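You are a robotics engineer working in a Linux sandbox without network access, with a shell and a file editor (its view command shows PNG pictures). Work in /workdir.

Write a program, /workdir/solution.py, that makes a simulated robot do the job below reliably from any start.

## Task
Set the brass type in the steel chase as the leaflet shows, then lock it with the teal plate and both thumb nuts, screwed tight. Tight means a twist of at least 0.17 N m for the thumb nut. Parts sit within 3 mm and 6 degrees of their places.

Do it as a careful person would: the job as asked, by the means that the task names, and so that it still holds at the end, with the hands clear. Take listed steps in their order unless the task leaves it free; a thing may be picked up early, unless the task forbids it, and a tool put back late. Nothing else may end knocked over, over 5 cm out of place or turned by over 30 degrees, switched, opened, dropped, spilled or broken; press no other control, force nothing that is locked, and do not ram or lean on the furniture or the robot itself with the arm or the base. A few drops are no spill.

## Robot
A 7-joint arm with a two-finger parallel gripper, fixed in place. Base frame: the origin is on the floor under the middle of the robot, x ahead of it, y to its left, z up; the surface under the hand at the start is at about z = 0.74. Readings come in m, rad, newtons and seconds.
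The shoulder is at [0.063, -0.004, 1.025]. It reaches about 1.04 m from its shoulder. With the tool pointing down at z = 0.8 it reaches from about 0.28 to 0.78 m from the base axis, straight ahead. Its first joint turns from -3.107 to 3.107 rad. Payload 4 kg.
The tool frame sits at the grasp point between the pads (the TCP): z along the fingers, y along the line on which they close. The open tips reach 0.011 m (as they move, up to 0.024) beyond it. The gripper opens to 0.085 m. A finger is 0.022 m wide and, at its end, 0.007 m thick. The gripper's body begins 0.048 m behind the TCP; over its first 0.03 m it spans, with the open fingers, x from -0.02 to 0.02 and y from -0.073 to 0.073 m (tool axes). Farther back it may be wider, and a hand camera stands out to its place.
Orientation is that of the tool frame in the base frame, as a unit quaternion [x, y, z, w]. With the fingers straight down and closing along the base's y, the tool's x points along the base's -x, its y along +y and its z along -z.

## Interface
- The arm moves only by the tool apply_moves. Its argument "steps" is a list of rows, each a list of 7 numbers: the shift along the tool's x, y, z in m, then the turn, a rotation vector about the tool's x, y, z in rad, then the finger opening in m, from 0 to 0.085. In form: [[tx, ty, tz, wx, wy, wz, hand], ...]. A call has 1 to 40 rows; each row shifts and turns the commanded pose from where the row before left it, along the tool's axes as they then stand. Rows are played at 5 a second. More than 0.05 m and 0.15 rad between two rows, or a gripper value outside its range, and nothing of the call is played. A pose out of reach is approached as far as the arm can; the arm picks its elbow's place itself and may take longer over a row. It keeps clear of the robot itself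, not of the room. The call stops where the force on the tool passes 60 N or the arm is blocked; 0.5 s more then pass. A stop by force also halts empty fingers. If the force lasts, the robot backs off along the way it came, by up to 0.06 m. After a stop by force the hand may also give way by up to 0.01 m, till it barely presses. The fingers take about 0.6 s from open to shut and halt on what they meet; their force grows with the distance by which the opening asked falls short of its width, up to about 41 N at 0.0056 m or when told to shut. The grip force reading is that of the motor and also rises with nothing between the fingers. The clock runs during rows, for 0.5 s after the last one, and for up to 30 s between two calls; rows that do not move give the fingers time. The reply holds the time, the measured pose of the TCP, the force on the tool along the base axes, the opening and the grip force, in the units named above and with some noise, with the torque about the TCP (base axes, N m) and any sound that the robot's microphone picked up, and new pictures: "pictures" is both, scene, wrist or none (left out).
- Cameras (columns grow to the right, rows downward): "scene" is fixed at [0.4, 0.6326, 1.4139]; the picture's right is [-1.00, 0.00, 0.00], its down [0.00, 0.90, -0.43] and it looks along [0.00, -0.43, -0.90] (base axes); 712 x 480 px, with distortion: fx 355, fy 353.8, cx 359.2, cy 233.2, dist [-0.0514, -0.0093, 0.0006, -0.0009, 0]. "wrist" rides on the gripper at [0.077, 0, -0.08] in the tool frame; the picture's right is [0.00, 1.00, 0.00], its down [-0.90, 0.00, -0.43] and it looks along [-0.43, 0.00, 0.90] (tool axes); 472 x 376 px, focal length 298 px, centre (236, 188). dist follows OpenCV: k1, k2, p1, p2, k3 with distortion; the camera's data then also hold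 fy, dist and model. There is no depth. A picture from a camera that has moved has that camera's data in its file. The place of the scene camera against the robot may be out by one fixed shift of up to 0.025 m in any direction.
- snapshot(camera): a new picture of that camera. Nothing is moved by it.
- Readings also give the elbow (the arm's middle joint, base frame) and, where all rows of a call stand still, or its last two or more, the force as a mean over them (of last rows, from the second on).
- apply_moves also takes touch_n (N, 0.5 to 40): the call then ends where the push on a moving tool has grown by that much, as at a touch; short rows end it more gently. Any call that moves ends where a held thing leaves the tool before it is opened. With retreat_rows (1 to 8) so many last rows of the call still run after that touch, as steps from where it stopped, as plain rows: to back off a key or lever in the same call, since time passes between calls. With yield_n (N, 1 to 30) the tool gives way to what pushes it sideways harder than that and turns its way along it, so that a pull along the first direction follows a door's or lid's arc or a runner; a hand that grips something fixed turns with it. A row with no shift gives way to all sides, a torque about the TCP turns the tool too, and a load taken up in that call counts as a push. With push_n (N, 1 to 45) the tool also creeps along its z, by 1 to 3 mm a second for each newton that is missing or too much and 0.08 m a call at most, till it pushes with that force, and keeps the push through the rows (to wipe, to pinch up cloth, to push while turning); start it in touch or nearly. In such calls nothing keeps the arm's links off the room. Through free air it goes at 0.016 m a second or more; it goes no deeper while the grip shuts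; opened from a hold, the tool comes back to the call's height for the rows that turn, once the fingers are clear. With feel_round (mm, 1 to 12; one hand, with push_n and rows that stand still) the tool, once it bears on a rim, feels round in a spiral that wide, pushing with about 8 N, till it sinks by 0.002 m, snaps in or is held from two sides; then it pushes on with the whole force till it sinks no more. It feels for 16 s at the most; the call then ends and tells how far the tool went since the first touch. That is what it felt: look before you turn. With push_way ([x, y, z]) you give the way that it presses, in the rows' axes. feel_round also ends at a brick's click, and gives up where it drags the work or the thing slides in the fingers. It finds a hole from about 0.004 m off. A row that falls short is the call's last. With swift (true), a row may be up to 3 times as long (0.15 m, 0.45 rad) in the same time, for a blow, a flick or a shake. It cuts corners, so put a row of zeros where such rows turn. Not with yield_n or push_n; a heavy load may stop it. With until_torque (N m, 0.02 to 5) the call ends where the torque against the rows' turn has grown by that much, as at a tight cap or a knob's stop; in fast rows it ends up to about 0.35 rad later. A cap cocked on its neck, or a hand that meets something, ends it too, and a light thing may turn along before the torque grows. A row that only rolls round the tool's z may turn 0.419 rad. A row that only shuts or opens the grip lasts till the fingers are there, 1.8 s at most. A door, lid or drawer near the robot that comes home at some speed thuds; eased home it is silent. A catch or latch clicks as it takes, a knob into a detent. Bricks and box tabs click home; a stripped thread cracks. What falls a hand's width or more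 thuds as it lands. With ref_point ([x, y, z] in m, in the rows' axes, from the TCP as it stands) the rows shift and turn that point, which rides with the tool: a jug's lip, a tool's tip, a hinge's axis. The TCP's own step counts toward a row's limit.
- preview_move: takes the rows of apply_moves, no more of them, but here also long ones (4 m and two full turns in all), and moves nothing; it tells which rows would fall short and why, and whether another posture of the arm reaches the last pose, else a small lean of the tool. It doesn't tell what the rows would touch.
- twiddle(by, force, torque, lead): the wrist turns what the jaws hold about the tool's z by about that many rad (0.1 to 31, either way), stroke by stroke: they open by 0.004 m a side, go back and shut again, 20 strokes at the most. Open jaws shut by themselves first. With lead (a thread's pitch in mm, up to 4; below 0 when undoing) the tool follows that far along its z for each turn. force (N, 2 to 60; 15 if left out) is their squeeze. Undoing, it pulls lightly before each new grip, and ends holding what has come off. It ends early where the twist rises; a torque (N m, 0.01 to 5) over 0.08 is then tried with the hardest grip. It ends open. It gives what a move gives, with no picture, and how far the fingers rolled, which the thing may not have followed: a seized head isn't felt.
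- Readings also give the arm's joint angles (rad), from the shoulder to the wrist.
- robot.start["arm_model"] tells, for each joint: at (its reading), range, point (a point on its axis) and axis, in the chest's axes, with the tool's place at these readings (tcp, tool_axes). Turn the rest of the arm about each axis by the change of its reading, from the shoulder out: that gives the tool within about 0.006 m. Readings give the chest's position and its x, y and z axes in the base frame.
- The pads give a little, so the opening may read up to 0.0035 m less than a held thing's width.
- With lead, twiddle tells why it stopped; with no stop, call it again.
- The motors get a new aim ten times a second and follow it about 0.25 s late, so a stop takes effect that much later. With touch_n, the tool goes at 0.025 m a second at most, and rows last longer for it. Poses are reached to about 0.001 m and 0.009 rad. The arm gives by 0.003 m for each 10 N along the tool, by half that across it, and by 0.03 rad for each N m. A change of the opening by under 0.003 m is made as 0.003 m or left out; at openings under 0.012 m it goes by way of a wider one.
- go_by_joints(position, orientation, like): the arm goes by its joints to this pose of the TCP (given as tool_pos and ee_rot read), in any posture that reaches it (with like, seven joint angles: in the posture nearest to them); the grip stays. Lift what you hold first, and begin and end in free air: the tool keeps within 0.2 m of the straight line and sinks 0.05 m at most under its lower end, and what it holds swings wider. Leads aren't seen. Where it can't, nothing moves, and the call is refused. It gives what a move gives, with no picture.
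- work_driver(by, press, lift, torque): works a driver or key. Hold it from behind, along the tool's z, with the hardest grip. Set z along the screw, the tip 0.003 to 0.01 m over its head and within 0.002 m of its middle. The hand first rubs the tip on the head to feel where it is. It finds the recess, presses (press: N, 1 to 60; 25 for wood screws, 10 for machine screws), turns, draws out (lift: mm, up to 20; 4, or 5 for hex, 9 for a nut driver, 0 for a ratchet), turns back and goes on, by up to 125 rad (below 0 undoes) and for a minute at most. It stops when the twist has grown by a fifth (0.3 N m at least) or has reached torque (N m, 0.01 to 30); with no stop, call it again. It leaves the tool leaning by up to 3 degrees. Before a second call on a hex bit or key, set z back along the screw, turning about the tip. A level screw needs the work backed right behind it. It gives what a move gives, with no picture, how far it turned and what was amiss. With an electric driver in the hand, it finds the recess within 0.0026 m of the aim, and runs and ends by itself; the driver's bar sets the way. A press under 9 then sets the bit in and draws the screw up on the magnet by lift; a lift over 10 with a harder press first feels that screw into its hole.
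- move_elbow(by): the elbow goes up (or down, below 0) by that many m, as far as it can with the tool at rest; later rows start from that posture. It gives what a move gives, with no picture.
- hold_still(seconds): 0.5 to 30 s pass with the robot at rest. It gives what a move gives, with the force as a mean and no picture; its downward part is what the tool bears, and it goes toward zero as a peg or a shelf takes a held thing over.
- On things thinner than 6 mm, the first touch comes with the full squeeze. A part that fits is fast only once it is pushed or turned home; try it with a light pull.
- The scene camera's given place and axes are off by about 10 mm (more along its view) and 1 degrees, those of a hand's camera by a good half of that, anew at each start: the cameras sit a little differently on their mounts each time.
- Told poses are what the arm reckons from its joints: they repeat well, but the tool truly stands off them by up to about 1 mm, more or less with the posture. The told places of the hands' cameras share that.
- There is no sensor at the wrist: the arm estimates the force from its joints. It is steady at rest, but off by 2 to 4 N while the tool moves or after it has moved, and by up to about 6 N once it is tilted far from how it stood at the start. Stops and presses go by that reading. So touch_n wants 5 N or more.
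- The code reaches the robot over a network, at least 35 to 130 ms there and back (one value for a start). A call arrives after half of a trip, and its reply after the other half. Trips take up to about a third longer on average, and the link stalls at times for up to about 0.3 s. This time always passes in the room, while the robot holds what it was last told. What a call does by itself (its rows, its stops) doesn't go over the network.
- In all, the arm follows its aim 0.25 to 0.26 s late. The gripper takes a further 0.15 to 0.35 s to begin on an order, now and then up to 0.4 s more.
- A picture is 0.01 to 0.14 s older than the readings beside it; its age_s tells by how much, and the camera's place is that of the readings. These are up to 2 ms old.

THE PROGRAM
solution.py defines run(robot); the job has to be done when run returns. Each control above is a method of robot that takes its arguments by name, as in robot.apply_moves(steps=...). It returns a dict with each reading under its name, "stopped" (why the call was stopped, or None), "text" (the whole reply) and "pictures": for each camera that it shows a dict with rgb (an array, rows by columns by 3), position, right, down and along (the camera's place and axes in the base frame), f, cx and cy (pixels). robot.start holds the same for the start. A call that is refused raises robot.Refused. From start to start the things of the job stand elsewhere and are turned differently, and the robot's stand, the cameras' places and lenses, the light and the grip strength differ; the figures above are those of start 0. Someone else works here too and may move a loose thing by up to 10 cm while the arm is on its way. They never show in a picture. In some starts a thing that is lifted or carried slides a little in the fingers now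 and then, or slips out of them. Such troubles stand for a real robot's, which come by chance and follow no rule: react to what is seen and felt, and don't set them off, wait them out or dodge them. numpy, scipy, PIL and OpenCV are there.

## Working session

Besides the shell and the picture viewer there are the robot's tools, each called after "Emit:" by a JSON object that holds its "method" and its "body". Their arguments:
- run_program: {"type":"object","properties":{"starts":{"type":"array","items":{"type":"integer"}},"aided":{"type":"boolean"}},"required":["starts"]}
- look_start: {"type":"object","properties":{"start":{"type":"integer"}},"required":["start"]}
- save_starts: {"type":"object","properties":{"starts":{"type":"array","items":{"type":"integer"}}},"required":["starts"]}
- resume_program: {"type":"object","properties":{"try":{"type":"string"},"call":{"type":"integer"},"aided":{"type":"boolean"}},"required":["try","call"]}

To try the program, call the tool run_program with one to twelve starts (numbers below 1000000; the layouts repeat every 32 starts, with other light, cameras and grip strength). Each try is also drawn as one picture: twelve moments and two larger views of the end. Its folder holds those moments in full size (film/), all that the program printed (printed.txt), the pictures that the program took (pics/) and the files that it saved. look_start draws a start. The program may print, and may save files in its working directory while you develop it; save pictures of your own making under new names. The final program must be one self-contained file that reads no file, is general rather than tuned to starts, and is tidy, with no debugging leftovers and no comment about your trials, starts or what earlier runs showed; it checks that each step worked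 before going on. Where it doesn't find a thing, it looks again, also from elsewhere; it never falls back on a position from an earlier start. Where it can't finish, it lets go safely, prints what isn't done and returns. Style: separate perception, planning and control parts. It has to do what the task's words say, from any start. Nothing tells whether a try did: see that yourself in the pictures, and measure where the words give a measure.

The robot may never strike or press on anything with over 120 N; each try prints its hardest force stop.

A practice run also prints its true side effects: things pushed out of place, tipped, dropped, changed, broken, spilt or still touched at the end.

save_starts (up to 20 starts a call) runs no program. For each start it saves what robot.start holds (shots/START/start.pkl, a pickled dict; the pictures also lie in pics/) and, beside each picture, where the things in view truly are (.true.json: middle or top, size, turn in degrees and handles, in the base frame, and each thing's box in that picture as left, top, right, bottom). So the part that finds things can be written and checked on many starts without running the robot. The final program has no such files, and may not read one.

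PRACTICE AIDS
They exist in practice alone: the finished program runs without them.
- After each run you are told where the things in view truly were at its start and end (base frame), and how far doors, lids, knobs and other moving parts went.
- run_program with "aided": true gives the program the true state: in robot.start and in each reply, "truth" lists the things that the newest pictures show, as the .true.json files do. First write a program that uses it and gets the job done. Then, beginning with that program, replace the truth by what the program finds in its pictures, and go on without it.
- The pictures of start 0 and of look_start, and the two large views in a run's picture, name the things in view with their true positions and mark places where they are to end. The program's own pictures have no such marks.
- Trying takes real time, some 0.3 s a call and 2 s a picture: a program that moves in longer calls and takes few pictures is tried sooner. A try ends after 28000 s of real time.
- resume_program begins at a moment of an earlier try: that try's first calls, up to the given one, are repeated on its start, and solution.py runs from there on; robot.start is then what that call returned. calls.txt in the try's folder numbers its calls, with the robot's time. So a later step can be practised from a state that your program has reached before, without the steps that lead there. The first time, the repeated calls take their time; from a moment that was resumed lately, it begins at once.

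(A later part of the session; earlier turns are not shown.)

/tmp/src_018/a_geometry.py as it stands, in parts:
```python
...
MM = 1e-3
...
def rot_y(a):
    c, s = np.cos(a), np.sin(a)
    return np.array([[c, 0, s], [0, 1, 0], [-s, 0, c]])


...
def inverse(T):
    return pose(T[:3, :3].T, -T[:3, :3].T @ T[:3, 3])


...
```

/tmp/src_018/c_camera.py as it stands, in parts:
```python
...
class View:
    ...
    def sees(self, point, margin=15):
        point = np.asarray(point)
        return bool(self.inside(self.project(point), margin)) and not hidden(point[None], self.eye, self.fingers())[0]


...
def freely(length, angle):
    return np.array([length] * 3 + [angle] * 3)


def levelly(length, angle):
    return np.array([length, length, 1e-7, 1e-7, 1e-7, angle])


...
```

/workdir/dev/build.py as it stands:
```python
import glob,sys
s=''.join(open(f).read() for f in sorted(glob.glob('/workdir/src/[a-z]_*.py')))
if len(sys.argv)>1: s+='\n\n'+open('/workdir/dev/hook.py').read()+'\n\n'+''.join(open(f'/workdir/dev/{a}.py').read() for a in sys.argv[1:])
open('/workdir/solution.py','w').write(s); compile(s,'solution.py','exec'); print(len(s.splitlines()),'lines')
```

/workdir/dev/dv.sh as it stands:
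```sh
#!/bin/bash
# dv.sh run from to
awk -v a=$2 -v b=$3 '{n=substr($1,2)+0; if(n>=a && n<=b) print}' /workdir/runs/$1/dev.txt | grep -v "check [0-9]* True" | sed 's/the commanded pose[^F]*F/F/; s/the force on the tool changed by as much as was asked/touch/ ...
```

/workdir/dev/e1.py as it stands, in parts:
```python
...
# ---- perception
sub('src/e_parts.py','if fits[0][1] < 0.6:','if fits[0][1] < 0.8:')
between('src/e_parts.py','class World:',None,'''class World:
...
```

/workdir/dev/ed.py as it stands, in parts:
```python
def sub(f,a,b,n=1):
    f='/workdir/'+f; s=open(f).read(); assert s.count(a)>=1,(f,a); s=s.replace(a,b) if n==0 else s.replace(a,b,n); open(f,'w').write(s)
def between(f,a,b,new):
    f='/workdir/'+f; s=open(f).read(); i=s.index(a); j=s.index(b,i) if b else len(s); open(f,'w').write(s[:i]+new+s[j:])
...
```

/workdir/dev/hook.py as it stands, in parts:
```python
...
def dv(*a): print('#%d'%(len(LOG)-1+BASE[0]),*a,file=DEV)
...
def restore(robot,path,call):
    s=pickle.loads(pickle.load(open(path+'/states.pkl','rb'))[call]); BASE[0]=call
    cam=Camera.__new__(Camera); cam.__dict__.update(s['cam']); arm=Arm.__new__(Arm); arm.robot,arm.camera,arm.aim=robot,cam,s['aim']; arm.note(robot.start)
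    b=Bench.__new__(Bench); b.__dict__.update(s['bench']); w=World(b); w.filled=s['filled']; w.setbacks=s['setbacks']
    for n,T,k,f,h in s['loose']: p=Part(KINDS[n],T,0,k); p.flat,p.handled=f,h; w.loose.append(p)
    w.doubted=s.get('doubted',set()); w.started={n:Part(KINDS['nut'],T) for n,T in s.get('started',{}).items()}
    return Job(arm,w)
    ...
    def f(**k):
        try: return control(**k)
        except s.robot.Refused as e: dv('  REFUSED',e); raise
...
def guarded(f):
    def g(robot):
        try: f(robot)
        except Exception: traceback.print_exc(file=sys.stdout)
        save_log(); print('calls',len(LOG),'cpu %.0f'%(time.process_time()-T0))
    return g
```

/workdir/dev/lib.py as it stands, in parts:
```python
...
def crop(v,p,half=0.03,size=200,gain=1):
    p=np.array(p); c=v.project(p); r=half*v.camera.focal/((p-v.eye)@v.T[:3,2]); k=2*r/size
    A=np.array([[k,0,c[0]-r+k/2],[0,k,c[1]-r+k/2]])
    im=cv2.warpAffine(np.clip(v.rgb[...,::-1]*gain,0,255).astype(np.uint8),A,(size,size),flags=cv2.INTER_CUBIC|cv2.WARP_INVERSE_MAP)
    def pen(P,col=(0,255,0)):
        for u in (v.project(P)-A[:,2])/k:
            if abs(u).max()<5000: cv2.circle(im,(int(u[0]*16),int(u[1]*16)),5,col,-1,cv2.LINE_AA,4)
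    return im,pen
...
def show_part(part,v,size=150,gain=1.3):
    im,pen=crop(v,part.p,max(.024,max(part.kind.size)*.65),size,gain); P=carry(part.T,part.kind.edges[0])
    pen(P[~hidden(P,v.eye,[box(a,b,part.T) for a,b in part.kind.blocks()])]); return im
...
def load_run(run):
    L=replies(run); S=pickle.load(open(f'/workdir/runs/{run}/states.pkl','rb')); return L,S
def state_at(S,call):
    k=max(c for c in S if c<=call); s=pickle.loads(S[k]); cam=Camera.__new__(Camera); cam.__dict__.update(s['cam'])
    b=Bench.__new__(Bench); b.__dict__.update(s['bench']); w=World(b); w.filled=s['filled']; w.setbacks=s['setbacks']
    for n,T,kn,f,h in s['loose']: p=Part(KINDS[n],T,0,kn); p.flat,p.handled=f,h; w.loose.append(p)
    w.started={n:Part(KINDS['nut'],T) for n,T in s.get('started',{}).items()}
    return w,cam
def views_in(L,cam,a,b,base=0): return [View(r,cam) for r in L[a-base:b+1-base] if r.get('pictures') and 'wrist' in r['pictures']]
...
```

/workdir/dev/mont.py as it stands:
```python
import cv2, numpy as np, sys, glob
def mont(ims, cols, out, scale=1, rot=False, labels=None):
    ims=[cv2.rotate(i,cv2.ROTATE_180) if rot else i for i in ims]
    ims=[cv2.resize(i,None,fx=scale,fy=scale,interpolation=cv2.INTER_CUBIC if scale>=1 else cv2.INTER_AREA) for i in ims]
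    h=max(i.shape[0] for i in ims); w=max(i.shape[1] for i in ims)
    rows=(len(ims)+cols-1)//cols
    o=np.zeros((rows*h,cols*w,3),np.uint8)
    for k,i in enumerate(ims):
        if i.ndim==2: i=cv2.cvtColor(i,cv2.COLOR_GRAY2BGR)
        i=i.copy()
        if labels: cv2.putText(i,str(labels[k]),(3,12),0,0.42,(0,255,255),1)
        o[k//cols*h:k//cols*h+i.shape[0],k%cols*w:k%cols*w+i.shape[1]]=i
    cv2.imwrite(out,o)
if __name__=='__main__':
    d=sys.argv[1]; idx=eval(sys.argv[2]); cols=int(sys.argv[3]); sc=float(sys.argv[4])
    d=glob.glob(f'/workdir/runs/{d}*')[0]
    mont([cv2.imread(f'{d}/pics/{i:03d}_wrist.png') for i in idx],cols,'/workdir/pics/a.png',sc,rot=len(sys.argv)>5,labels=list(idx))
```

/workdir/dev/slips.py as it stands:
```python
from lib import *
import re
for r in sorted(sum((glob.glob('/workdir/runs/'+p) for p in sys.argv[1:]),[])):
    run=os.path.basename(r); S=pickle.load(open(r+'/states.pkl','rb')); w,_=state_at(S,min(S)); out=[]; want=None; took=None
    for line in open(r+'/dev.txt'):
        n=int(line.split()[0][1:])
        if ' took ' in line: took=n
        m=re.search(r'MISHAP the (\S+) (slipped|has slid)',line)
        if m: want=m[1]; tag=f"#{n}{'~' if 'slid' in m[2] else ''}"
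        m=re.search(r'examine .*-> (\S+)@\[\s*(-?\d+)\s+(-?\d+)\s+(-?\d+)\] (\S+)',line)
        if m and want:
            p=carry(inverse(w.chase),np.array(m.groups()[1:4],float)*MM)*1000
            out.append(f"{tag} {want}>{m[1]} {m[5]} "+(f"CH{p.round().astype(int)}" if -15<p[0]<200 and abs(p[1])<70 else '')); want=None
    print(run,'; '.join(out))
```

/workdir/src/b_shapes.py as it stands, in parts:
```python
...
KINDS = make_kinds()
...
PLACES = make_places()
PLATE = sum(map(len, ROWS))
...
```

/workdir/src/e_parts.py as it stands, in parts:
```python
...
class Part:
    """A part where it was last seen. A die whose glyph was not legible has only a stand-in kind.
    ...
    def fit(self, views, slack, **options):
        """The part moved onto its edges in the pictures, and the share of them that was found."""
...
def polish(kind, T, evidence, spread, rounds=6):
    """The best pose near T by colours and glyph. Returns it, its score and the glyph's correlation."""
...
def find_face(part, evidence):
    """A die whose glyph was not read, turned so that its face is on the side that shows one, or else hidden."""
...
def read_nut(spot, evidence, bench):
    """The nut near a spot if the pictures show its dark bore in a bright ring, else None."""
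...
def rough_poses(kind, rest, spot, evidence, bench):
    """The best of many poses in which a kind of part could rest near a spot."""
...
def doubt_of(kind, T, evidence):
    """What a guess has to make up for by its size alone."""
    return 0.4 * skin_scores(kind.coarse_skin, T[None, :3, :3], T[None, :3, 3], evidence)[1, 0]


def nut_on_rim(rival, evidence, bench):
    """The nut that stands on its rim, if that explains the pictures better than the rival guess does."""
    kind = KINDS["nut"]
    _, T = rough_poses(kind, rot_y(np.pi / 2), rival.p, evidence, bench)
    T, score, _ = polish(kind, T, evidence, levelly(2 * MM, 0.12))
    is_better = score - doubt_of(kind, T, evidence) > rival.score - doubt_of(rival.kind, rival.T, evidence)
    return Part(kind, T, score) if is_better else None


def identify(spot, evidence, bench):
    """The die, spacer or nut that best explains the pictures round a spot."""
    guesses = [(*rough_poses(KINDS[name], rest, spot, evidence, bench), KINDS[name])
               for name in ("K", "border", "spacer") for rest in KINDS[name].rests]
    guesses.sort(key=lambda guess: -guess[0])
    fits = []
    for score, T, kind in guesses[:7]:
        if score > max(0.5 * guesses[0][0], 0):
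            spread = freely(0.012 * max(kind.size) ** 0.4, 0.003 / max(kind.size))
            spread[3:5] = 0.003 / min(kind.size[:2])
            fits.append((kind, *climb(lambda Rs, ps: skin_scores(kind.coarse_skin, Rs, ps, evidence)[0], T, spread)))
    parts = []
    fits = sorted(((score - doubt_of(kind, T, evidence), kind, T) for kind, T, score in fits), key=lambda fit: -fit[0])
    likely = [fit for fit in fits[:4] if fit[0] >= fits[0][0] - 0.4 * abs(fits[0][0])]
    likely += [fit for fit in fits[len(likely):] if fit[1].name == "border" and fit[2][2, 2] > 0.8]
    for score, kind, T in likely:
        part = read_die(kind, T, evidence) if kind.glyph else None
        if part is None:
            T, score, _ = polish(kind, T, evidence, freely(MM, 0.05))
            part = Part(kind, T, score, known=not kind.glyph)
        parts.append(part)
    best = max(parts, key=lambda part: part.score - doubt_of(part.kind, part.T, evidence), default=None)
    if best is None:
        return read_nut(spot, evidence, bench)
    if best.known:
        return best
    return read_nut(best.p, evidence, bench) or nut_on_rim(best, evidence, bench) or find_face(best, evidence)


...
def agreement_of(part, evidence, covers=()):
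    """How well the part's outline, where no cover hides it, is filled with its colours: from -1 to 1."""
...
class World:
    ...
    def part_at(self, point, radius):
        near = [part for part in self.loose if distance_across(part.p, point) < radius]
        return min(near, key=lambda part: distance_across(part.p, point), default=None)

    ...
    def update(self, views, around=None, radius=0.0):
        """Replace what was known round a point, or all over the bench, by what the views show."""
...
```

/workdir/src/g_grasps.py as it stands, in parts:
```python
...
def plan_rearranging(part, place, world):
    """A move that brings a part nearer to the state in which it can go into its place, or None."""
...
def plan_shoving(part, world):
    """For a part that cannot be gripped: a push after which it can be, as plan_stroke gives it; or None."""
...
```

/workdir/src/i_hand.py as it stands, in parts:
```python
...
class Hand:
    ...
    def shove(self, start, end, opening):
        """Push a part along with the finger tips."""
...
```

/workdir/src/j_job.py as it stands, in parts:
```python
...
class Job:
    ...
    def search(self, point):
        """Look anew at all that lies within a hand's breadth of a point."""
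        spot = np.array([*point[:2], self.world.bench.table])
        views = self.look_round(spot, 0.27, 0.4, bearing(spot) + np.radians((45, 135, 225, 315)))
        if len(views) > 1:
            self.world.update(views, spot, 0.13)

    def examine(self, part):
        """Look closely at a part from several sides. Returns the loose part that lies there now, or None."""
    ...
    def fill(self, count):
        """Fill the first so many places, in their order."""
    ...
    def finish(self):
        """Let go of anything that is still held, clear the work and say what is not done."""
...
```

Emit:
{"method": "resume_program", "body": {"try": "018_start25", "call": 903, "aided": true}}

```text
start 25: the program ran to its end; ended at 2312 s after 123 calls; force stops 0; side effects: none; picture: runs/019_start25/film.png
truly, at the start (base frame, m): spacer block middle [0.524, -0.242, 0.756], turned -95.0 degrees; letter k die middle [0.634, 0.211, 0.758], turned 85.0 degrees; letter n die middle [0.591, 0.213, 0.758], turned 88.0 degrees; letter a die middle [0.545, 0.358, 0.752], turned 152.0 degrees; letter h die middle [0.482, 0.18, 0.758], turned 49.0 degrees; letter t die middle [0.611, 0.091, 0.752], turned 119.0 degrees; spacer block middle [0.581, -0.164, 0.75], turned 92.0 degrees; spacer block middle [0.622, -0.295, 0.756], turned 110.0 degrees; heart die middle [0.682, 0.193, 0.752], turned 76.0 degrees; letter u die middle [0.446, 0.245, 0.754], turned -128.0 degrees; letter o die middle [0.611, 0.352, 0.754], turned 64.0 degrees; letter y die middle [0.571, 0.252, 0.758], turned -36.0 degrees; leaf die middle [0.515, 0.297, 0.758], turned -58.0 degrees; spacer block middle [0.472, -0.195, 0.756], turned -92.0 degrees; border die middle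 [0.578, -0.215, 0.758], turned -92.0 degrees; star die middle [0.473, 0.114, 0.758], turned -19.0 degrees
truly, at the end (base frame, m): spacer block middle [0.562, 0.046, 0.762], turned 90.0 degrees; letter k die middle [0.6, 0.03, 0.764], turned -90.0 degrees; letter n die middle [0.6, 0.011, 0.764], turned -90.0 degrees; letter a die middle [0.6, -0.009, 0.764], turned -90.0 degrees; letter h die middle [0.6, -0.029, 0.764], turned 90.0 degrees; letter t die middle [0.6, -0.048, 0.764], turned -90.0 degrees; spacer block middle [0.6, 0.046, 0.762], turned -90.0 degrees; spacer block middle [0.563, -0.063, 0.762], turned -90.0 degrees; heart die middle [0.562, 0.031, 0.764], turned -90.0 degrees; letter u die middle [0.562, 0.012, 0.764], turned -90.0 degrees; letter o die middle [0.563, -0.009, 0.764], turned 90.0 degrees; letter y die middle [0.562, -0.029, 0.764], turned -90.0 degrees; leaf die middle [0.563, -0.047, 0.764], turned -90.0 degrees; spacer block middle [0.6, -0.063, 0.762], turned 90.0 degrees; border die middle [0.524, 0.027, 0.764], turned 90.0 degrees; star die middle [0.525, -0.009, 0.764], turned -90.0 degrees
Trouble: the nut is upside down: it slides over the thread
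The type is set and locked.
calls 124 cpu 9
```

```bash
cd /workdir/dev; ./dv.sh 019_start25 900 1100 | cut -c1-150; cat > t62.py <<'E'
from lib import *
L,S=load_run('019_start25'); ims=[]
ks=sorted(S)
for a,b in zip(ks,ks[1:]):
    w,cam=state_at(S,b)
    w0,_=state_at(S,a)
    for p in w0.loose:
        V=[v for v in views_in(L,cam,a+1,a+9,903) if v.sees(p.p)][:3]
        if len(V)==3 and np.linalg.norm(V[0].eye-p.p)<.2: ims+=[crop(v,p.p,.024,160,1.3)[0] for v in V]
n=9; ims+=[ims[0]*0]*(-len(ims)%n)
cv2.imwrite('/tmp/v.png',np.vstack([np.hstack(ims[i:i+n]) for i in range(0,len(ims),n)]))
E
python3 t62.py
```

```text
#903 == place 19 nut cpu 1
#909 examine nut@[ 521 -261 752] t0f -> nut@[ 519 -261 752] t0f d [-1.3 0.2 -0. ]
#912 hover [-1.3 -0.3 -0. ] [ 0. -0. -0.] lean 0 spare 12
#916 took w24.8 [-0.2 0. -0.5] [ 0. -0.1 0. ] F [ 0.5 1. -0.9]
#918 bring hold [0. 0. 0.3] [ 0. -0. 0.] chase [ 0.6 -0. 0. ] [ 0. -0. 0.3]
#922 STOP find_studs row 10: it sank and bears again, or is held from two sides; F [0.5, -0.4, -0.5] p [ 525.4 -109.2 788.7]
#922 studs h -8.7 [-0.0001, 0.0023, -0.008] [ 0.5 -0.4 -0.5]
#922 MISHAP the nut is upside down: it slides over the thread
#926 let go F [-1.9 0.4 5. ] p [ 544.8 -213.9 772.8]
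#928 put nut@[ 545 -213 752] t180f lean 0
#928 == place 19 nut cpu 3
#934 examine nut@[ 526 -110 768] t0 -> None d 
#934 == place 19 nut cpu 3
#941 examine nut@[ 545 -213 752] t180f -> nut@[ 544 -214 752] t180f d [-0.7 -0.2 -0. ]
#944 hover [1.3 0.1 0. ] [ 0. 0. -0.] lean 68 spare 12
#948 took w24.8 [-0.1 0. -0.3] [ 0. -0. 0.] F [ 0.7 -0.1 -0.9]
#951 let go F [-1.9 0.6 6. ] p [ 560. -213.8 776.7]
#953 put nut@[ 545 -213 758] t90f lean 22
#953 == place 19 nut cpu 5
#961 examine nut@[ 545 -213 758] t90f -> nut@[ 544 -211 758] t90f d [-1.1 2.8 0. ]
#964 hover [-0. 0.5 -2.3] [ 0.8 0. -0. ] lean 31 spare 12
#968 took w24.8 [0.1 0. 0.4] [ 0. 0.1 -0. ] F [-1.7 -2.2 -2.7]
#972 let go F [-2.8 0.1 2.9] p [ 541.7 -230.4 771.3]
#974 put nut@[ 545 -213 752] t0f lean 57
#974 == place 19 nut cpu 6
#982 examine nut@[ 545 -213 752] t0f -> nut@[ 545 -214 752] t0f d [ 0.1 -0.5 0. ]
#985 hover [ 0.1 -0.3 0. ] [-0. -0. -0.] lean 0 spare 12
#989 took w24.8 [0.4 0. 0.4] [-0. -0.1 -0. ] F [ 0.5 2. -0.7]
#991 bring hold [ 0.1 -0. 0.2] [ 0. -0. 0.] chase [ 0.3 -0.1 0. ] [ 0. -0. 0.1]
#995 STOP find_studs row 10: it sank and bears again, or is held from two sides; F [-1.7, 1.1, 0.0] p [ 526. -110.2 792.8]
#995 studs h -3.6 [0.0001, 0.0004, -0.0012] [-1.7 1.1 0. ]
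#996 twiddle False [ 526.1 -109.7 791.5] {'wrist_torque': [0.16, 0.02, 0.09], 'opening': 0.0381, 'fingers rolled': 6.283, 'strokes': 3}
#998 twiddle False [ 526.1 -109.9 788.5] {'wrist_torque': [-0.02, -0.33, 0.05], 'opening': 0.0376, 'fingers rolled': 12.566, 'strokes': 6}
#1000 twiddle False [ 526.1 -110.6 788.8] {'wrist_torque': [0.11, -0.25, 0.09], 'opening': 0.0376, 'fingers rolled': 12.566, 'strokes': 6}
#1002 STOP twiddle the twist at the wrist rose to the torque asked for F [-0.9, 0.2, -0.8] p [ 525.9 -109.8 790. ]
#1002 twiddle True [ 525.9 -109.8 790. ] {'wrist_torque': [0.09, -0.2, 0.12], 'opening': 0.0376, 'fingers rolled': 6.545, 'strokes': 5}
#1003 == place 19 nut cpu 8
#1010 examine nut@[ 526 -110 768] t0 -> None d 
#1010 == place 19 nut cpu 8
#1015 STOP twiddle the twist at the wrist rose to the torque asked for F [-1.3, 0.7, 0.8] p [ 525.5 -109.7 791.9]
#1015 twiddle True [ 525.5 -109.7 791.9] {'wrist_torque': [-0.1, -0.28, -0.06], 'opening': 0.0376, 'fingers rolled': 0.367, 'strokes': 2}
#1016 twiddle False [ 526. -109.8 792. ] {'wrist_torque': [0.16, -0.05, 0.14], 'opening': 0.0376, 'fingers rolled': 0.995, 'strokes': 1}
#1024 examine nut@[ 526 -110 768] t0 -> None d 
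```

View /tmp/v.png

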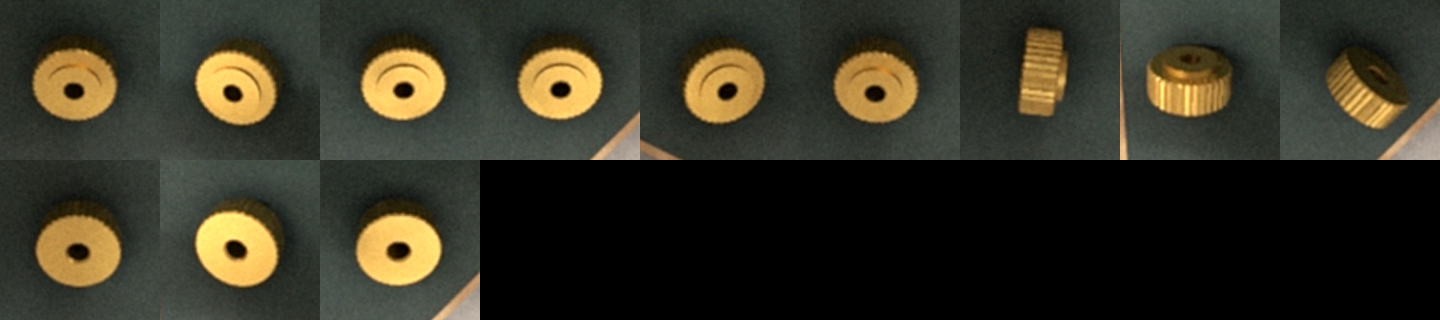

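```bash
cd /workdir/dev; cat reg.py; (timeout 550 python3 reg.py es '018_*' > /tmp/reg18.txt 2>&1; tail -40 /tmp/reg18.txt | cut -c1-200)
```

```text
"""Regression of the finder on logged examine events and first surveys."""
import os; os.environ['OMP_NUM_THREADS']=os.environ['OPENBLAS_NUM_THREADS']='1'
from lib import *
import re, multiprocessing as mp
cv2.setNumThreads(1)
def judge(p,t):
    if p is None: return 'MISSING'
    n=short(t['name']); d=(p.p-np.array(t['centre']))*1000; tl=np.degrees(p.tilt)
    if p.known and p.kind.name!=n: return 'WRONG %s'%p.kind.name
    if not p.known and t['tilt']<45: return 'UNREAD t%.0f'%tl
    if not p.known and ((p.kind.name=='border')!=(n=='border')): return 'BADUNK %s t%.0f'%(p.kind.name,tl)
    if abs(d).max()>2.4: return 'OFF %s t%.0f'%(d.round(1),tl)
    if n!='spacer' and abs(tl-t['tilt'])>5: return 'TILT %.0f'%tl
    if not p.known and not p.flat and t['tilt']>177: return 'NOTFLAT'
def one(run):
    L,S=load_run(run); out=[]; n=0; t0=time.process_time()
    k=min(S); w,cam=state_at(S,k); V=views_in(L,cam,0,k); H=[v for v in V if v.eye[2]>1.02]
    leaf=find_leaflet(H,w.bench.table)
    if 'e' in MODE:
      for line in open(f'/workdir/runs/{run}/dev.txt'):
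        m=re.match(r'#(\d+) +examine (\S+)@\[\s*(-?\d+)\s+(-?\d+)\s+(-?\d+)\]',line)
        if not m: continue
        b=int(m[1]); P=np.array(m.groups()[2:],float)*MM; a=b
        while L[a-1]['tag'] in('examine','raise_elbow') and a-1 not in S: a-=1
        w,cam=state_at(S,b-1); w.bench.leaflet=leaf; Vs=views_in(L,cam,a,b)
        T=[t for t in L[b].get('truth') or [] if distance_across(np.array(t['centre']),P)<.02 and distance_across(P,w.bench.middle)>.09]
        if not T or len(Vs)<2: continue
        if run=='017_start6' and b>700: continue
        t=min(T,key=lambda t:np.linalg.norm(np.array(t['centre'])-P))
        w.update(Vs,P,.04); r=judge(w.part_at(np.array(t['centre']),.012),t); n+=1
        if r: out.append(f"{run} #{a}-{b} {short(t['name'])} t{t['tilt']} {np.array(t['centre'])} {r}")
    if 's' in MODE:
        w,cam=state_at(S,k); w.bench.leaflet=leaf; w.loose=[]; idx=[i for i in range(k+1) if L[i]['tag']=='sweep' and L[i].get('pictures')]
        w.update([View(L[i],cam) for i in idx]); tr={}
        for i in idx:
            for t in L[i].get('truth') or []: tr[t['name'],tuple(np.round(t['centre'],2))]=t
        for t in tr.values():
            r=judge(w.part_at(np.array(t['centre']),.012),t)
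            if r and not (r.startswith('UNREAD') and t['tilt']>45): out.append(f"{run} survey {short(t['name'])} t{t['tilt']} {np.array(t['centre'])} {r}")
        from collections import Counter
        out.append(f"{run} survey {len(w.loose)} leaflet {leaf[0][1][0]:.3f} {dict(Counter(p.kind.name+('' if p.known else '?') for p in w.loose if p.kind.name in('nut','plate','border','spacer','star') or not p.known))}")
    return out,n,time.process_time()-t0
MODE=sys.argv[1]; pats=sys.argv[2:] or ['015_*','017_*']
runs=[os.path.basename(r) for p in pats for r in sorted(glob.glob('/workdir/runs/'+p)) if os.path.exists(r+'/states.pkl')]
with mp.Pool(os.cpu_count()) as pool: R=pool.map(one,runs,1)
for o,_,_ in R:
    for x in o: print(x)
print('events',sum(r[1] for r in R),'cpu',sum(r[2] for r in R))
018_start14 survey Y t90 [0.721 0.296 0.749] TILT 180
018_start14 survey 20 leaflet 0.223 {'plate': 1, 'spacer': 4, 'O?': 1, 'star': 1, 'nut': 2, 'border': 2}
018_start16 survey O t90 [0.54  0.516 0.75 ] TILT 180
018_start16 survey 20 leaflet 0.223 {'plate': 1, 'T?': 1, 'spacer': 4, 'O?': 1, 'border': 2, 'nut': 2, 'star': 1}
018_start19 survey U t90 [0.665 0.273 0.751] TILT 180
018_start19 survey 20 leaflet 0.223 {'plate': 1, 'spacer': 4, 'O?': 1, 'border': 2, 'nut': 2, 'star': 1}
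018_start20 survey 20 leaflet 0.223 {'plate': 1, 'spacer': 4, 'border': 2, 'nut': 2, 'star': 1}
018_start22 survey 20 leaflet 0.223 {'plate': 1, 'spacer': 4, 'nut': 2, 'border': 2, 'star': 1}
018_start23 survey U t90 [0.386 0.21  0.75 ] TILT 180
018_start23 survey 20 leaflet 0.223 {'plate': 1, 'spacer': 4, 'O?': 1, 'border': 2, 'nut': 2, 'star': 1}
018_start24 survey heart t90 [0.665 0.342 0.748] OFF [-0.4  1.6 -4.5] t177
018_start24 survey 20 leaflet 0.223 {'plate': 1, 'spacer': 4, 'O?': 1, 'border': 2, 'star': 1, 'nut': 2}
018_start25 #386-394 heart t90 [0.431 0.013 0.75 ] TILT 180
018_start25 survey 20 leaflet 0.223 {'plate': 1, 'spacer': 4, 'border': 2, 'nut': 2, 'star': 1}
018_start26 #215-222 T t90 [0.605 0.186 0.75 ] WRONG nut
018_start26 survey U t90 [0.495 0.191 0.75 ] TILT 180
018_start26 survey 20 leaflet 0.223 {'plate': 1, 'T?': 1, 'O?': 1, 'spacer': 4, 'nut': 2, 'border': 2, 'star': 1}
018_start28 survey 20 leaflet 0.223 {'plate': 1, 'spacer': 4, 'star': 1, 'nut': 2, 'border': 2}
018_start29 survey U t90 [0.436 0.356 0.75 ] TILT 180
018_start29 survey 20 leaflet 0.223 {'plate': 1, 'spacer': 4, 'O?': 1, 'nut': 2, 'border': 2, 'star': 1}
018_start31 survey leaf t90 [0.542 0.513 0.75 ] TILT 180
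018_start31 survey 20 leaflet 0.223 {'plate': 1, 'spacer': 4, 'O?': 1, 'nut': 2, 'border': 2, 'star': 1}
events 260 cpu 291.86390703800004
```

```bash
cd /workdir/dev; cat > t63.py <<'E'
import lib
from lib import *
_n=lib.nut_on_rim
def spy(rival,evidence,bench):
    kind=KINDS['nut']; _,T=rough_poses(kind,rot_y(np.pi/2),rival.p,evidence,bench)
    T,score,_=polish(kind,T,evidence,levelly(2*MM,.12)); V=[e.view for e in evidence]
    a=score-doubt_of(kind,T,evidence); b=rival.score-doubt_of(rival.kind,rival.T,evidence)
    n=Part(kind,T); f=find_face(rival,evidence)
    print('   nut %.2e rival %.2e ratio %.2f | agree nut %.2f rival %.2f face %.2f | share nut %.2f face %.2f'%(a,b,a/b,agreement_of(n,evidence),agreement_of(rival,evidence),agreement_of(f,evidence),n.fit(V,freely(2*MM,.1))[1],f.fit(V,freely(MM,.05))[1]), 'raw',score/rival.score)
    return _n(rival,evidence,bench)
lib.nut_on_rim=spy
L,S=load_run('019_start25'); w,cam=state_at(S,953); print('true rim'); V=views_in(L,cam,954,961,903); w.update(V,w.loose[0].p,.04); print([(p.kind.name,p.p) for p in w.loose])
for sub_ in (V[:2],V[1:],V[::2]): w.update(sub_,w.loose[0].p,.04)
import re
for d in sorted(glob.glob('/workdir/runs/018_*')):
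    run=os.path.basename(d); L,S=load_run(run)
    for line in open(d+'/dev.txt'):
        m=re.match(r'#(\d+) +examine (\S+)@\[\s*(-?\d+)\s+(-?\d+)\s+(-?\d+)\].*-> \S+\?',line)
        if not m: continue
        b=int(m[1]); P=np.array(m.groups()[2:],float)*MM; a=b
        while L[a-1]['tag'] in('examine','raise_elbow') and a-1 not in S: a-=1
        w,cam=state_at(S,b-1); print(run,b); w.update(views_in(L,cam,a,b),P,.04)
E
python3 t63.py 2>&1 | cut -c1-150
```

```text
true rim
   nut 4.01e-03 rival 5.34e-04 ratio 7.50 | agree nut 0.96 rival 0.45 face 0.30 | share nut 0.49 face 0.59 raw 1.3646646194581773
[('nut', array([ 0.544, -0.211,  0.758]))]
   nut 2.66e-03 rival 6.89e-04 ratio 3.86 | agree nut 0.96 rival 0.49 face 0.39 | share nut 0.53 face 0.64 raw 1.271776426029897
   nut 3.04e-03 rival 1.41e-03 ratio 2.16 | agree nut 0.95 rival 0.59 face 0.35 | share nut 0.59 face 0.61 raw 1.23601073082454
   nut 2.47e-03 rival 5.29e-04 ratio 4.67 | agree nut 0.95 rival 0.48 face 0.24 | share nut 0.79 face 0.51 raw 1.3343630267857067
018_start14 416
   nut 5.39e-03 rival 7.49e-03 ratio 0.72 | agree nut 0.90 rival 0.92 face 0.91 | share nut 0.55 face 0.73 raw 0.75244443780726
018_start16 207
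   nut 4.09e-03 rival 5.16e-03 ratio 0.79 | agree nut 0.77 rival 0.76 face 0.83 | share nut 0.57 face 0.78 raw 0.8060732938661789
018_start16 389
   nut 6.52e-03 rival 8.69e-03 ratio 0.75 | agree nut 0.95 rival 0.94 face 0.92 | share nut 0.49 face 0.79 raw 0.7657045774980905
018_start19 364
   nut 5.72e-03 rival 7.65e-03 ratio 0.75 | agree nut 0.92 rival 0.92 face 0.90 | share nut 0.49 face 0.82 raw 0.7656559635630102
018_start24 302
   nut 4.09e-03 rival 5.38e-03 ratio 0.76 | agree nut 0.79 rival 0.78 face 0.78 | share nut 0.44 face 0.68 raw 0.7820063390699035
018_start25 394
   nut 4.34e-03 rival 4.96e-03 ratio 0.87 | agree nut 0.90 rival 0.85 face 0.81 | share nut 0.47 face 0.75 raw 0.8515867331832316
018_start26 222
   nut 4.56e-03 rival 3.39e-03 ratio 1.35 | agree nut 0.85 rival 0.64 face 0.82 | share nut 0.53 face 0.80 raw 0.9831572393869044
018_start26 421
   nut 4.12e-03 rival 6.12e-03 ratio 0.67 | agree nut 0.96 rival 0.93 face 0.91 | share nut 0.61 face 0.80 raw 0.6728756033660943
018_start28 271
   nut 3.69e-03 rival 5.28e-03 ratio 0.70 | agree nut 0.92 rival 0.90 face 0.90 | share nut 0.47 face 0.80 raw 0.701642567547351
018_start28 425
   nut 4.93e-03 rival 6.69e-03 ratio 0.74 | agree nut 0.92 rival 0.91 face 0.91 | share nut 0.47 face 0.83 raw 0.7534780542169381
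018_start28 445
   nut 5.05e-03 rival 6.77e-03 ratio 0.75 | agree nut 0.92 rival 0.91 face 0.90 | share nut 0.48 face 0.80 raw 0.762980610998586
018_start31 416
   nut 4.88e-03 rival 5.95e-03 ratio 0.82 | agree nut 0.87 rival 0.82 face 0.88 | share nut 0.45 face 0.68 raw 0.7978475150926921
```

```bash
cd /workdir/dev; cat > /tmp/e.py <<'E'
import sys; sys.path.insert(0,'/workdir/dev')
from ed import *
between('src/e_parts.py','def nut_on_rim(','def identify(','''def nut_on_rim(die, evidence, bench):
    """The nut that stands on its rim, if that explains the pictures far better than an unread die does."""
    kind = KINDS["nut"]
    start = rough_poses(kind, rot_y(np.pi / 2), die.p, evidence, bench)[1]
    nut = Part(kind, *polish(kind, start, evidence, levelly(2 * MM, 0.12))[:2])
    is_better = nut.score > 1.05 * die.score and agreement_of(nut, evidence) > agreement_of(die, evidence) + 0.25
    return nut if is_better and not die.known else None


''')
sub('src/e_parts.py','''    if best.known:
        return best
    return read_nut(best.p, evidence, bench) or nut_on_rim(best, evidence, bench) or find_face(best, evidence)''',
'''    if not best.known:
        best = read_nut(best.p, evidence, bench) or find_face(best, evidence)
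    return best if best.known else nut_on_rim(best, evidence, bench) or best''')
sub('src/e_parts.py',"return nut if is_better and not die.known else None","return nut if is_better else None")
E
python3 /tmp/e.py; cat > t64.py <<'E'
from lib import *
L,S=load_run('019_start25'); w,cam=state_at(S,953); V=views_in(L,cam,954,961,903); w.update(V,w.loose[0].p,.04); print([(p.kind.name,p.p) for p in w.loose])
L,S=load_run('018_start26'); w,cam=state_at(S,221); P=np.array([.605,.186,.75]); w.update(views_in(L,cam,215,222),P,.04); print(w.part_at(P,.02).kind.name)
E
python3 t64.py; ./dv.sh 015_start1 745 800 | cut -c1-170; tail -5 ../runs/015_start1/dev.txt | cut -c1-200; python3 slips.py '018_*' | tail -40
```

```text
[('nut', array([ 0.545, -0.21 ,  0.758]))]
T
#745 SHORT out of reach, approached as far as the arm can row 1
#751 found ['plate@[661 -30 748] t10']
#751 == place 17 plate cpu 48
#754 SHORT out of reach, approached as far as the arm can row 1
#759 examine plate@[661 -30 748] t10 -> plate@[661 -30 753] t5 d [-0.4 -0.5 5. ]
#761 hover [ 0.2 -1.2 -5. ] [-0.4 -0.5 0.1] lean 5 spare 12
#763 STOP take row 3: the held thing left the tool; F [0.7, -1.5, 1.2] p [660.5 -31.2 770.7]
#764 MISHAP the fingers did not shut on the plate
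#764 search [660.5 -30.2 753.1]
#768 SHORT out of reach, approached as far as the arm can row 1
#773 SHORT out of reach, approached as far as the arm can row 1
#775 found ['plate@[661 -25 745] t7']
#775 == place 17 plate cpu 49
#778 SHORT out of reach, approached as far as the arm can row 1
#784 examine plate@[661 -25 745] t7 -> plate@[660 -26 749] t17 d [-1.1 -0.8 3.7]
#785 SHORT out of reach, approached as far as the arm can row 1
#786 SHORT out of reach, approached as far as the arm can row 6 (row 6: joint 7 at its end (1 is at the shoulder); short by 0.002 m and 0.122 rad)
#786 MISHAP the arm was stopped while travelling
#786 == place 17 plate cpu 50
#787 SHORT out of reach, approached as far as the arm can row 1
#788 SHORT out of reach, approached as far as the arm can row 2 (row 2: joint 7 at its end (1 is at the shoulder); short by 0.003 m and 0.122 rad)
#789 SHORT out of reach, approached as far as the arm can row 1
#794 examine plate@[660 -26 749] t17 -> plate@[662 -23 748] t8 d [ 2. 2.7 -1. ]
#795 SHORT out of reach, approached as far as the arm can row 1
#797 hover [-2. -0.7 -1.4] [ 0.2 2.5 -0.1] lean 7 spare 12
#800 MISHAP the fingers did not shut on the plate
#800 search [662. -22.9 747.9]
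#1116    SHORT out of reach, approached as far as the arm can row 1
#1118   found ['border?@[952 428 746] t152', 'border?@[951 533 749] t90f', 'border?@[966 565 743] t169', 'border?@[965 406 756] t103', 'border?@[933 482 743] t152', 'border?@[921 445 742] t96', 'borde
#1118 == place 17 plate cpu 72
#1119    SHORT out of reach, approached as far as the arm can row 1
#1120    SHORT out of reach, approached as far as the arm can row 2 (row 2: joint 7 at its end (1 is at the shoulder); short by 0.002 m and 0.122 rad)
018_start14 #717 nut>nut t0f 
018_start16 
018_start19 
018_start20 
018_start22 #89 spacer>spacer t0f ; #238~ H>H t0f ; #267 H>H t0f ; #463 U>U t90f 
018_start23 
018_start24 
018_start25 #218~ T>T t0f ; #290 spacer>spacer t0f ; #368 heart>K? t180f ; #631 star>star t0f ; #742 plate>plate t0f ; #854 nut>nut t0f ; #877 nut>nut t0f 
018_start26 
018_start28 #228 T>T t60 CH[ 24 -40  12]; #399 U>O? t90f 
018_start29 
018_start31 
```

```bash
cd /workdir/dev; cat > t65.py <<'E'
from lib import *
L,S=load_run('015_start1'); s=pickle.loads(S[775]); print(s.keys(), s['loose'], s['bench'].keys(), s['bench']['leaflet'], s['cam'].keys(), s['filled'])
L2,S2=load_run('018_start14'); s=pickle.loads(S2[max(S2)]); print(s['bench'].keys(), s['bench']['leaflet'], s['cam'].keys())
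E
python3 t65.py | cut -c1-600; cat ../src/d_bench.py | sed -n '100,202p'
```

```text
dict_keys(['bench', 'cam', 'filled', 'setbacks', 'loose', 'aim']) [('nut', array([[ 1.   , -0.   ,  0.   ,  0.83 ],
       [ 0.   ,  1.   , -0.   , -0.3  ],
       [-0.   ,  0.   ,  1.   ,  0.745],
       [ 0.   ,  0.   ,  0.   ,  1.   ]]), True, True, False), ('nut', array([[ 1.   ,  0.   , -0.   ,  0.504],
       [-0.   ,  1.   , -0.   , -0.173],
       [ 0.   ,  0.   ,  1.   ,  0.745],
       [ 0.   ,  0.   ,  0.   ,  1.   ]]), True, True, False), ('plate', array([[ 0.003, -1.   ,  0.006,  0.661],
       [ 0.992,  0.003, -0.122, -0.025],
       [ 0.122,  0.006,  0.992,  0.745],
       [ 0.   ,  0.   ,  0.   ,  1.   ]]), True, False, False)] dict_keys(['chase', 'leaflet', 'middle', 'table', 'low', 'high', 'boards']) [(array([[ 0.142,  0.496, -0.857,  0.929],
       [-0.99 ,  0.071, -0.123,  0.057],
       [ 0.   ,  0.865,  0.501,  0.88 ],
       [ 0.   ,  0.   ,  0.   ,  1.   ]]), array([0.226, 0.165, 0.006]))] dict_keys(['mount', 'focal', 'centre', 'table_colour']) {0, 1, 2, 3, 4, 5, 6, 7, 8, 9, 10, 11, 12, 13, 14, 15, 16}
dict_keys(['chase', 'leaflet', 'middle', 'table', 'low', 'high', 'boards']) [(array([[ 0.019,  0.501, -0.865,  0.905],
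       [-1.   ,  0.01 , -0.017,  0.08 ],
       [ 0.   ,  0.865,  0.501,  0.88 ],
       [ 0.   ,  0.   ,  0.   ,  1.   ]]), array([0.223, 0.165, 0.006]))] dict_keys(['mount', 'focal', 'centre', 'table_colour'])

    def open_pixels(self, view):
        """Where the picture shows the table and what lies on it."""
        rows, columns = view.rgb.shape[:2]
        pixels = np.indices((columns, rows), np.float32).T
        spots = view.on_level(pixels, self.table + 0.01).reshape(-1, 3)
        inside = ((spots[:, :2] > self.low) & (spots[:, :2] < self.high)).all(1)
        mask = (inside & ~hidden(spots, view.eye, self.leaflet)).reshape(rows, columns).astype(np.uint8)
        for shape in view.fingers():
            paint(view, mask, box_points(shape), 0)
        return mask.astype(np.float32)

    def rim_pixels(self, view):
        near = np.full(view.rgb.shape[:2], 0.0 if self.boards else 1.0, np.float32)
        for T, half in self.boards:
            for axis, side in itertools.product((0, 1), (-1, 1)):
                low, high = -half - 1.5 * MM, half + 1.5 * MM
                low[axis], high[axis] = side * (half[axis] - 5.5 * MM), side * (half[axis] + 1.5 * MM)
                paint(view, near, box_points(box(low, high, T)), 1.0)
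        return near

    def find_boards(self, views):
        self.boards = []
        grid = self.grid(MM, self.table + MAT_HEIGHT)
        total, count = np.zeros((2,) + grid.shape[:2], np.float32)
        for view in views:
            pixels, seen = view.project(grid), self.open_pixels(view)
            total += sample(materials(view, 1.0)[MAT] * seen, pixels, border=cv2.BORDER_CONSTANT)
            count += sample(seen, pixels, border=cv2.BORDER_CONSTANT)
        green = cv2.morphologyEx((total > 0.5 * count + 0.01).astype(np.uint8), cv2.MORPH_OPEN, np.ones((7, 7)))
        _, labels, stats, _ = cv2.connectedComponentsWithStats(green)
        for label in 1 + np.nonzero(stats[1:, cv2.CC_STAT_AREA] > 8000)[0]:
            middle, size, degrees = cv2.minAreaRect(grid[labels == label][:, :2] / np.float32(MM))
            half = np.array(size) * MM / 2 + 4 * MM
            T = pose(rot_z(np.radians(degrees)), (middle[0] * MM, middle[1] * MM, self.table))
            self.boards.append(box((*-half, 0), (*half, MAT_HEIGHT), T))

    def prepare(self, view):
        """Give the view its maps of agreement with the parts' materials."""
        if not hasattr(view, "agreement"):
            view.seen = self.open_pixels(view)
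            view.agreement = np.tensordot(AGREEMENT.T, materials(view, self.rim_pixels(view)), 1)
        return view


def raised_points(views):
    """Points of printed detail that two views agree on."""
    sift = cv2.SIFT_create()
    features = [sift.detectAndCompute(v.rgb[..., 1].astype(np.uint8), None) for v in views]
    found = [np.zeros((0, 3))]
    for (a, (keys_a, marks_a)), (b, (keys_b, marks_b)) in itertools.combinations(zip(views, features), 2):
        if min(len(keys_a), len(keys_b)) < 2 or np.linalg.norm(a.eye - b.eye) < 0.06:
            continue
        pairs = [m for m, n in cv2.BFMatcher().knnMatch(marks_a, marks_b, k=2) if m.distance < 0.8 * n.distance]
        if not pairs:
            continue
        ra, rb = a.rays([keys_a[m.queryIdx].pt for m in pairs]), b.rays([keys_b[m.trainIdx].pt for m in pairs])
        normal = np.cross(ra, rb)
        size = (normal * normal).sum(1) + 1e-12
        depth = (np.cross(b.eye - a.eye, rb) * normal).sum(1) / size
        good = (abs(normal @ (b.eye - a.eye)) / np.sqrt(size) < 1.5 * MM) & (depth > 0.1) & (depth < 0.8) & (size > 0.02)
        found.append((a.eye + depth[:, None] * ra)[good])
    return np.vstack(found)


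def print_middle(views, T):
    """Where along the plane T a sheet of the leaflet's width takes in the most of the detail that all views show."""
    cell = 2 * MM
    across, upward = np.meshgrid(np.arange(-0.4, 0.4, cell), np.arange(0.01, LEAFLET_HEIGHT - 0.04, cell))
    sheet = carry(T, np.stack([across, upward, 0 * across], -1))
    detail = np.full(across.shape, np.inf)
    for view in views:
        pixels = view.project(sheet)
        seen = view.inside(pixels) & ~hidden(sheet.reshape(-1, 3), view.eye, view.fingers(6 * MM)).reshape(across.shape)
        steps = cv2.morphologyEx(np.log(sample(view.rgb[..., 1], pixels) + 10), cv2.MORPH_BLACKHAT, np.ones((1, 5)))
        detail[seen] = np.minimum(detail, cv2.blur(steps, (3, 3)))[seen]
    profile = np.where(np.isfinite(detail), detail, 0).sum(0) / (np.isfinite(detail).sum(0) + 10)
    sums = np.convolve(np.sqrt(profile), np.ones(round((LEAFLET_WIDTH - 0.03) / cell)), "same")
    return across[0, sums.argmax()]


def find_leaflet(views, table):
    """The leaflet as a thin leaning box, in a list that is empty if none stands there."""
    points = raised_points(views)
    points = points[points[:, 2] > table + 0.035]
    if len(points) < 25:
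        return []
    best = np.zeros(len(points), bool)
    for a, b, c in np.random.default_rng(0).choice(points, (400, 3)):
        normal = np.cross(b - a, c - a)
        on_plane = abs((points - a) @ normal) < 3 * MM * np.linalg.norm(normal)
        if on_plane.sum() > best.sum() and abs(normal[2]) < 0.9 * np.linalg.norm(normal):
            best = on_plane
    if best.sum() < 25:
        return []
    middle = points[best].mean(0)
    normal = np.linalg.svd(points[best] - middle, full_matrices=False)[2][2]
    normal *= np.sign(normal[2])
    across = np.cross(UP, normal) / np.hypot(*normal[:2])
    upward = np.cross(normal, across)
    T = pose(np.c_[across, upward, normal], middle - upward * (middle[2] - table) / upward[2])
    T = T @ shift(x=print_middle(views, T))
    return [box((-LEAFLET_WIDTH / 2, 0, -0.01), (LEAFLET_WIDTH / 2, LEAFLET_HEIGHT, 2 * MM), T)]
```

```bash
cd /workdir/dev; cat > x_shove.py <<'E'
def x(robot):
    job=restore(robot,'/workdir/runs/015_start1',775); MAXM[0]=6; w=job.world
    try:
        part=job.examine(w.loose[2]); st=plan_shoving(part,w); dv('stroke',st is not None, 'move',plan_rearranging(part,PLACES[PLATE][1],w) is not None)
        if st:
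            job.hand.shove(*st); job.search(part.p)
        job.fill(18)
    except GiveUp as e: print(e)
    job.finish()
run=guarded(x)
E
python3 build.py x_shove
```

```text
2786 lines
```

Emit:
{"method": "resume_program", "body": {"try": "015_start1", "call": 775, "aided": true}}

```text
start 1: the program ran to its end; ended at 2078 s after 301 calls; force stops 0; side effects: none; picture: runs/020_start1/film.png
truly, at the start (base frame, m): spacer block middle [0.581, -0.136, 0.756], turned 157.0 degrees; letter k die middle [0.68, 0.314, 0.758], turned -14.0 degrees; letter n die middle [0.681, 0.355, 0.758], turned -137.0 degrees; letter a die middle [0.702, 0.459, 0.75], turned 7.0 degrees; letter h die middle [0.706, 0.184, 0.75], turned -11.0 degrees; letter t die middle [0.672, 0.215, 0.758], turned 47.0 degrees; spacer block middle [0.678, -0.052, 0.75], turned 100.0 degrees; spacer block middle [0.642, -0.078, 0.756], turned 76.0 degrees; heart die middle [0.754, 0.333, 0.754], turned -101.0 degrees; letter u die middle [0.567, 0.424, 0.758], turned -47.0 degrees; letter o die middle [0.658, 0.402, 0.758], turned -157.0 degrees; letter y die middle [0.641, 0.313, 0.758], turned 133.0 degrees; leaf die middle [0.625, 0.468, 0.752], turned 149.0 degrees; spacer block middle [0.574, -0.036, 0.75], turned 169.0 degrees; border die middle [0.678, -0.115, 0.758], turned -92.0 degrees; star die middle [0.592, 0.242, 0.758], turned 84.0 degrees
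truly, at the end (base frame, m): spacer block middle [0.662, 0.146, 0.762], turned -90.0 degrees; letter k die middle [0.7, 0.13, 0.764], turned -90.0 degrees; letter n die middle [0.7, 0.111, 0.764], turned -90.0 degrees; letter a die middle [0.7, 0.091, 0.764], turned -90.0 degrees; letter h die middle [0.7, 0.071, 0.764], turned 90.0 degrees; letter t die middle [0.7, 0.052, 0.764], turned -90.0 degrees; spacer block middle [0.662, 0.037, 0.762], turned -90.0 degrees; spacer block middle [0.699, 0.037, 0.762], turned -90.0 degrees; heart die middle [0.662, 0.131, 0.764], turned -90.0 degrees; letter u die middle [0.662, 0.112, 0.764], turned -90.0 degrees; letter o die middle [0.662, 0.091, 0.764], turned 90.0 degrees; letter y die middle [0.662, 0.071, 0.764], turned -90.0 degrees; leaf die middle [0.662, 0.053, 0.764], turned -90.0 degrees; spacer block middle [0.7, 0.146, 0.762], turned -90.0 degrees; border die middle [0.624, 0.056, 0.764], turned 90.0 degrees; star die middle [0.624, 0.091, 0.764], turned -90.0 degrees
Trouble: there is no way to take the plate
Trouble: there is no way to take the plate
Trouble: there is no way to take the plate
Trouble: there is no way to take the plate
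Trouble: there is no way to take the plate
Trouble: there is no way to take the plate
dev: too many mishaps
Not in place: plate, nut, nut
calls 302 cpu 88
```

```bash
cd /workdir/dev; ./dv.sh 020_start1 775 900 | cut -c1-170; cat > t66.py <<'E'
from lib import *
L,S=load_run('020_start1'); ks=sorted(S); w,cam=state_at(S,ks[1]); P=[p for p in w.loose if p.kind.name=='plate'][0]
V=views_in(L,cam,776,784,775)[:3]+views_in(L,cam,ks[0]+1,ks[0]+9,775)[:3]
ims=[show_part(P,v,330) for v in V]
cv2.imwrite('/tmp/v.png',np.vstack([np.hstack(ims[:3]),np.hstack(ims[3:6])]))
print(inverse(w.chase)@P.T)
E
python3 t66.py
```

```text
#782 examine plate@[661 -25 745] t7 -> plate@[661 -29 761] t42 d [-0.3 -3.8 16.1]
#782 stroke True move False
#782 shove [660.7 11.4 777.5] [660.7 -8.6 777.5] lean 0
#788 search [660.7 -28.6 761.2]
#798 found ['plate@[662 -47 751] t14']
#798 == place 17 plate cpu 7
#805 examine plate@[662 -47 751] t14 -> plate@[662 -47 752] t15 d [-0.2 -0.1 0.3]
#805 shove [588.9 -47.1 777.2] [608.9 -47.1 777.2] lean 0
#811 search [671.9 -47. 751.5]
#820 found ['plate@[678 -51 751] t12']
#820 == place 17 plate cpu 13
#827 examine plate@[678 -51 751] t12 -> plate@[678 -50 751] t15 d [-0.1 0.8 0.4]
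#827 shove [751.7 -49.9 767.4] [731.7 -49.9 767.4] lean 11
#832 search [667.5 -50. 751.5]
#841 found ['plate@[664 -51 751] t11']
#841 == place 17 plate cpu 18
#848 examine plate@[664 -51 751] t11 -> plate@[664 -50 752] t15 d [0.1 0.9 0.6]
#848 shove [590.6 -49.9 776.3] [610.6 -49.9 776.3] lean 0
#853 search [673.6 -49.8 752.1]
#862 found ['plate@[679 -51 751] t11']
#862 == place 17 plate cpu 24
#869 examine plate@[679 -51 751] t11 -> plate@[679 -50 751] t14 d [-0. 0.9 0.5]
#869 shove [753.1 -50.2 767.4] [733.1 -50.2 767.4] lean 11
#874 search [668.9 -50.2 751.4]
#883 found ['plate@[665 -51 751] t11']
#883 == place 17 plate cpu 28
#890 examine plate@[665 -51 751] t11 -> plate@[665 -50 751] t14 d [ 0.1 0.7 -0.1]
#890 shove [738.2 -50.3 777.6] [718.2 -50.3 777.6] lean 0
#895 search [655.2 -50.4 751.4]
[[ 0.98   0.003  0.199  0.204]
 [-0.004  1.     0.007  0.016]
 [-0.199 -0.008  0.98  -0.   ]
 [ 0.     0.     0.     1.   ]]
```

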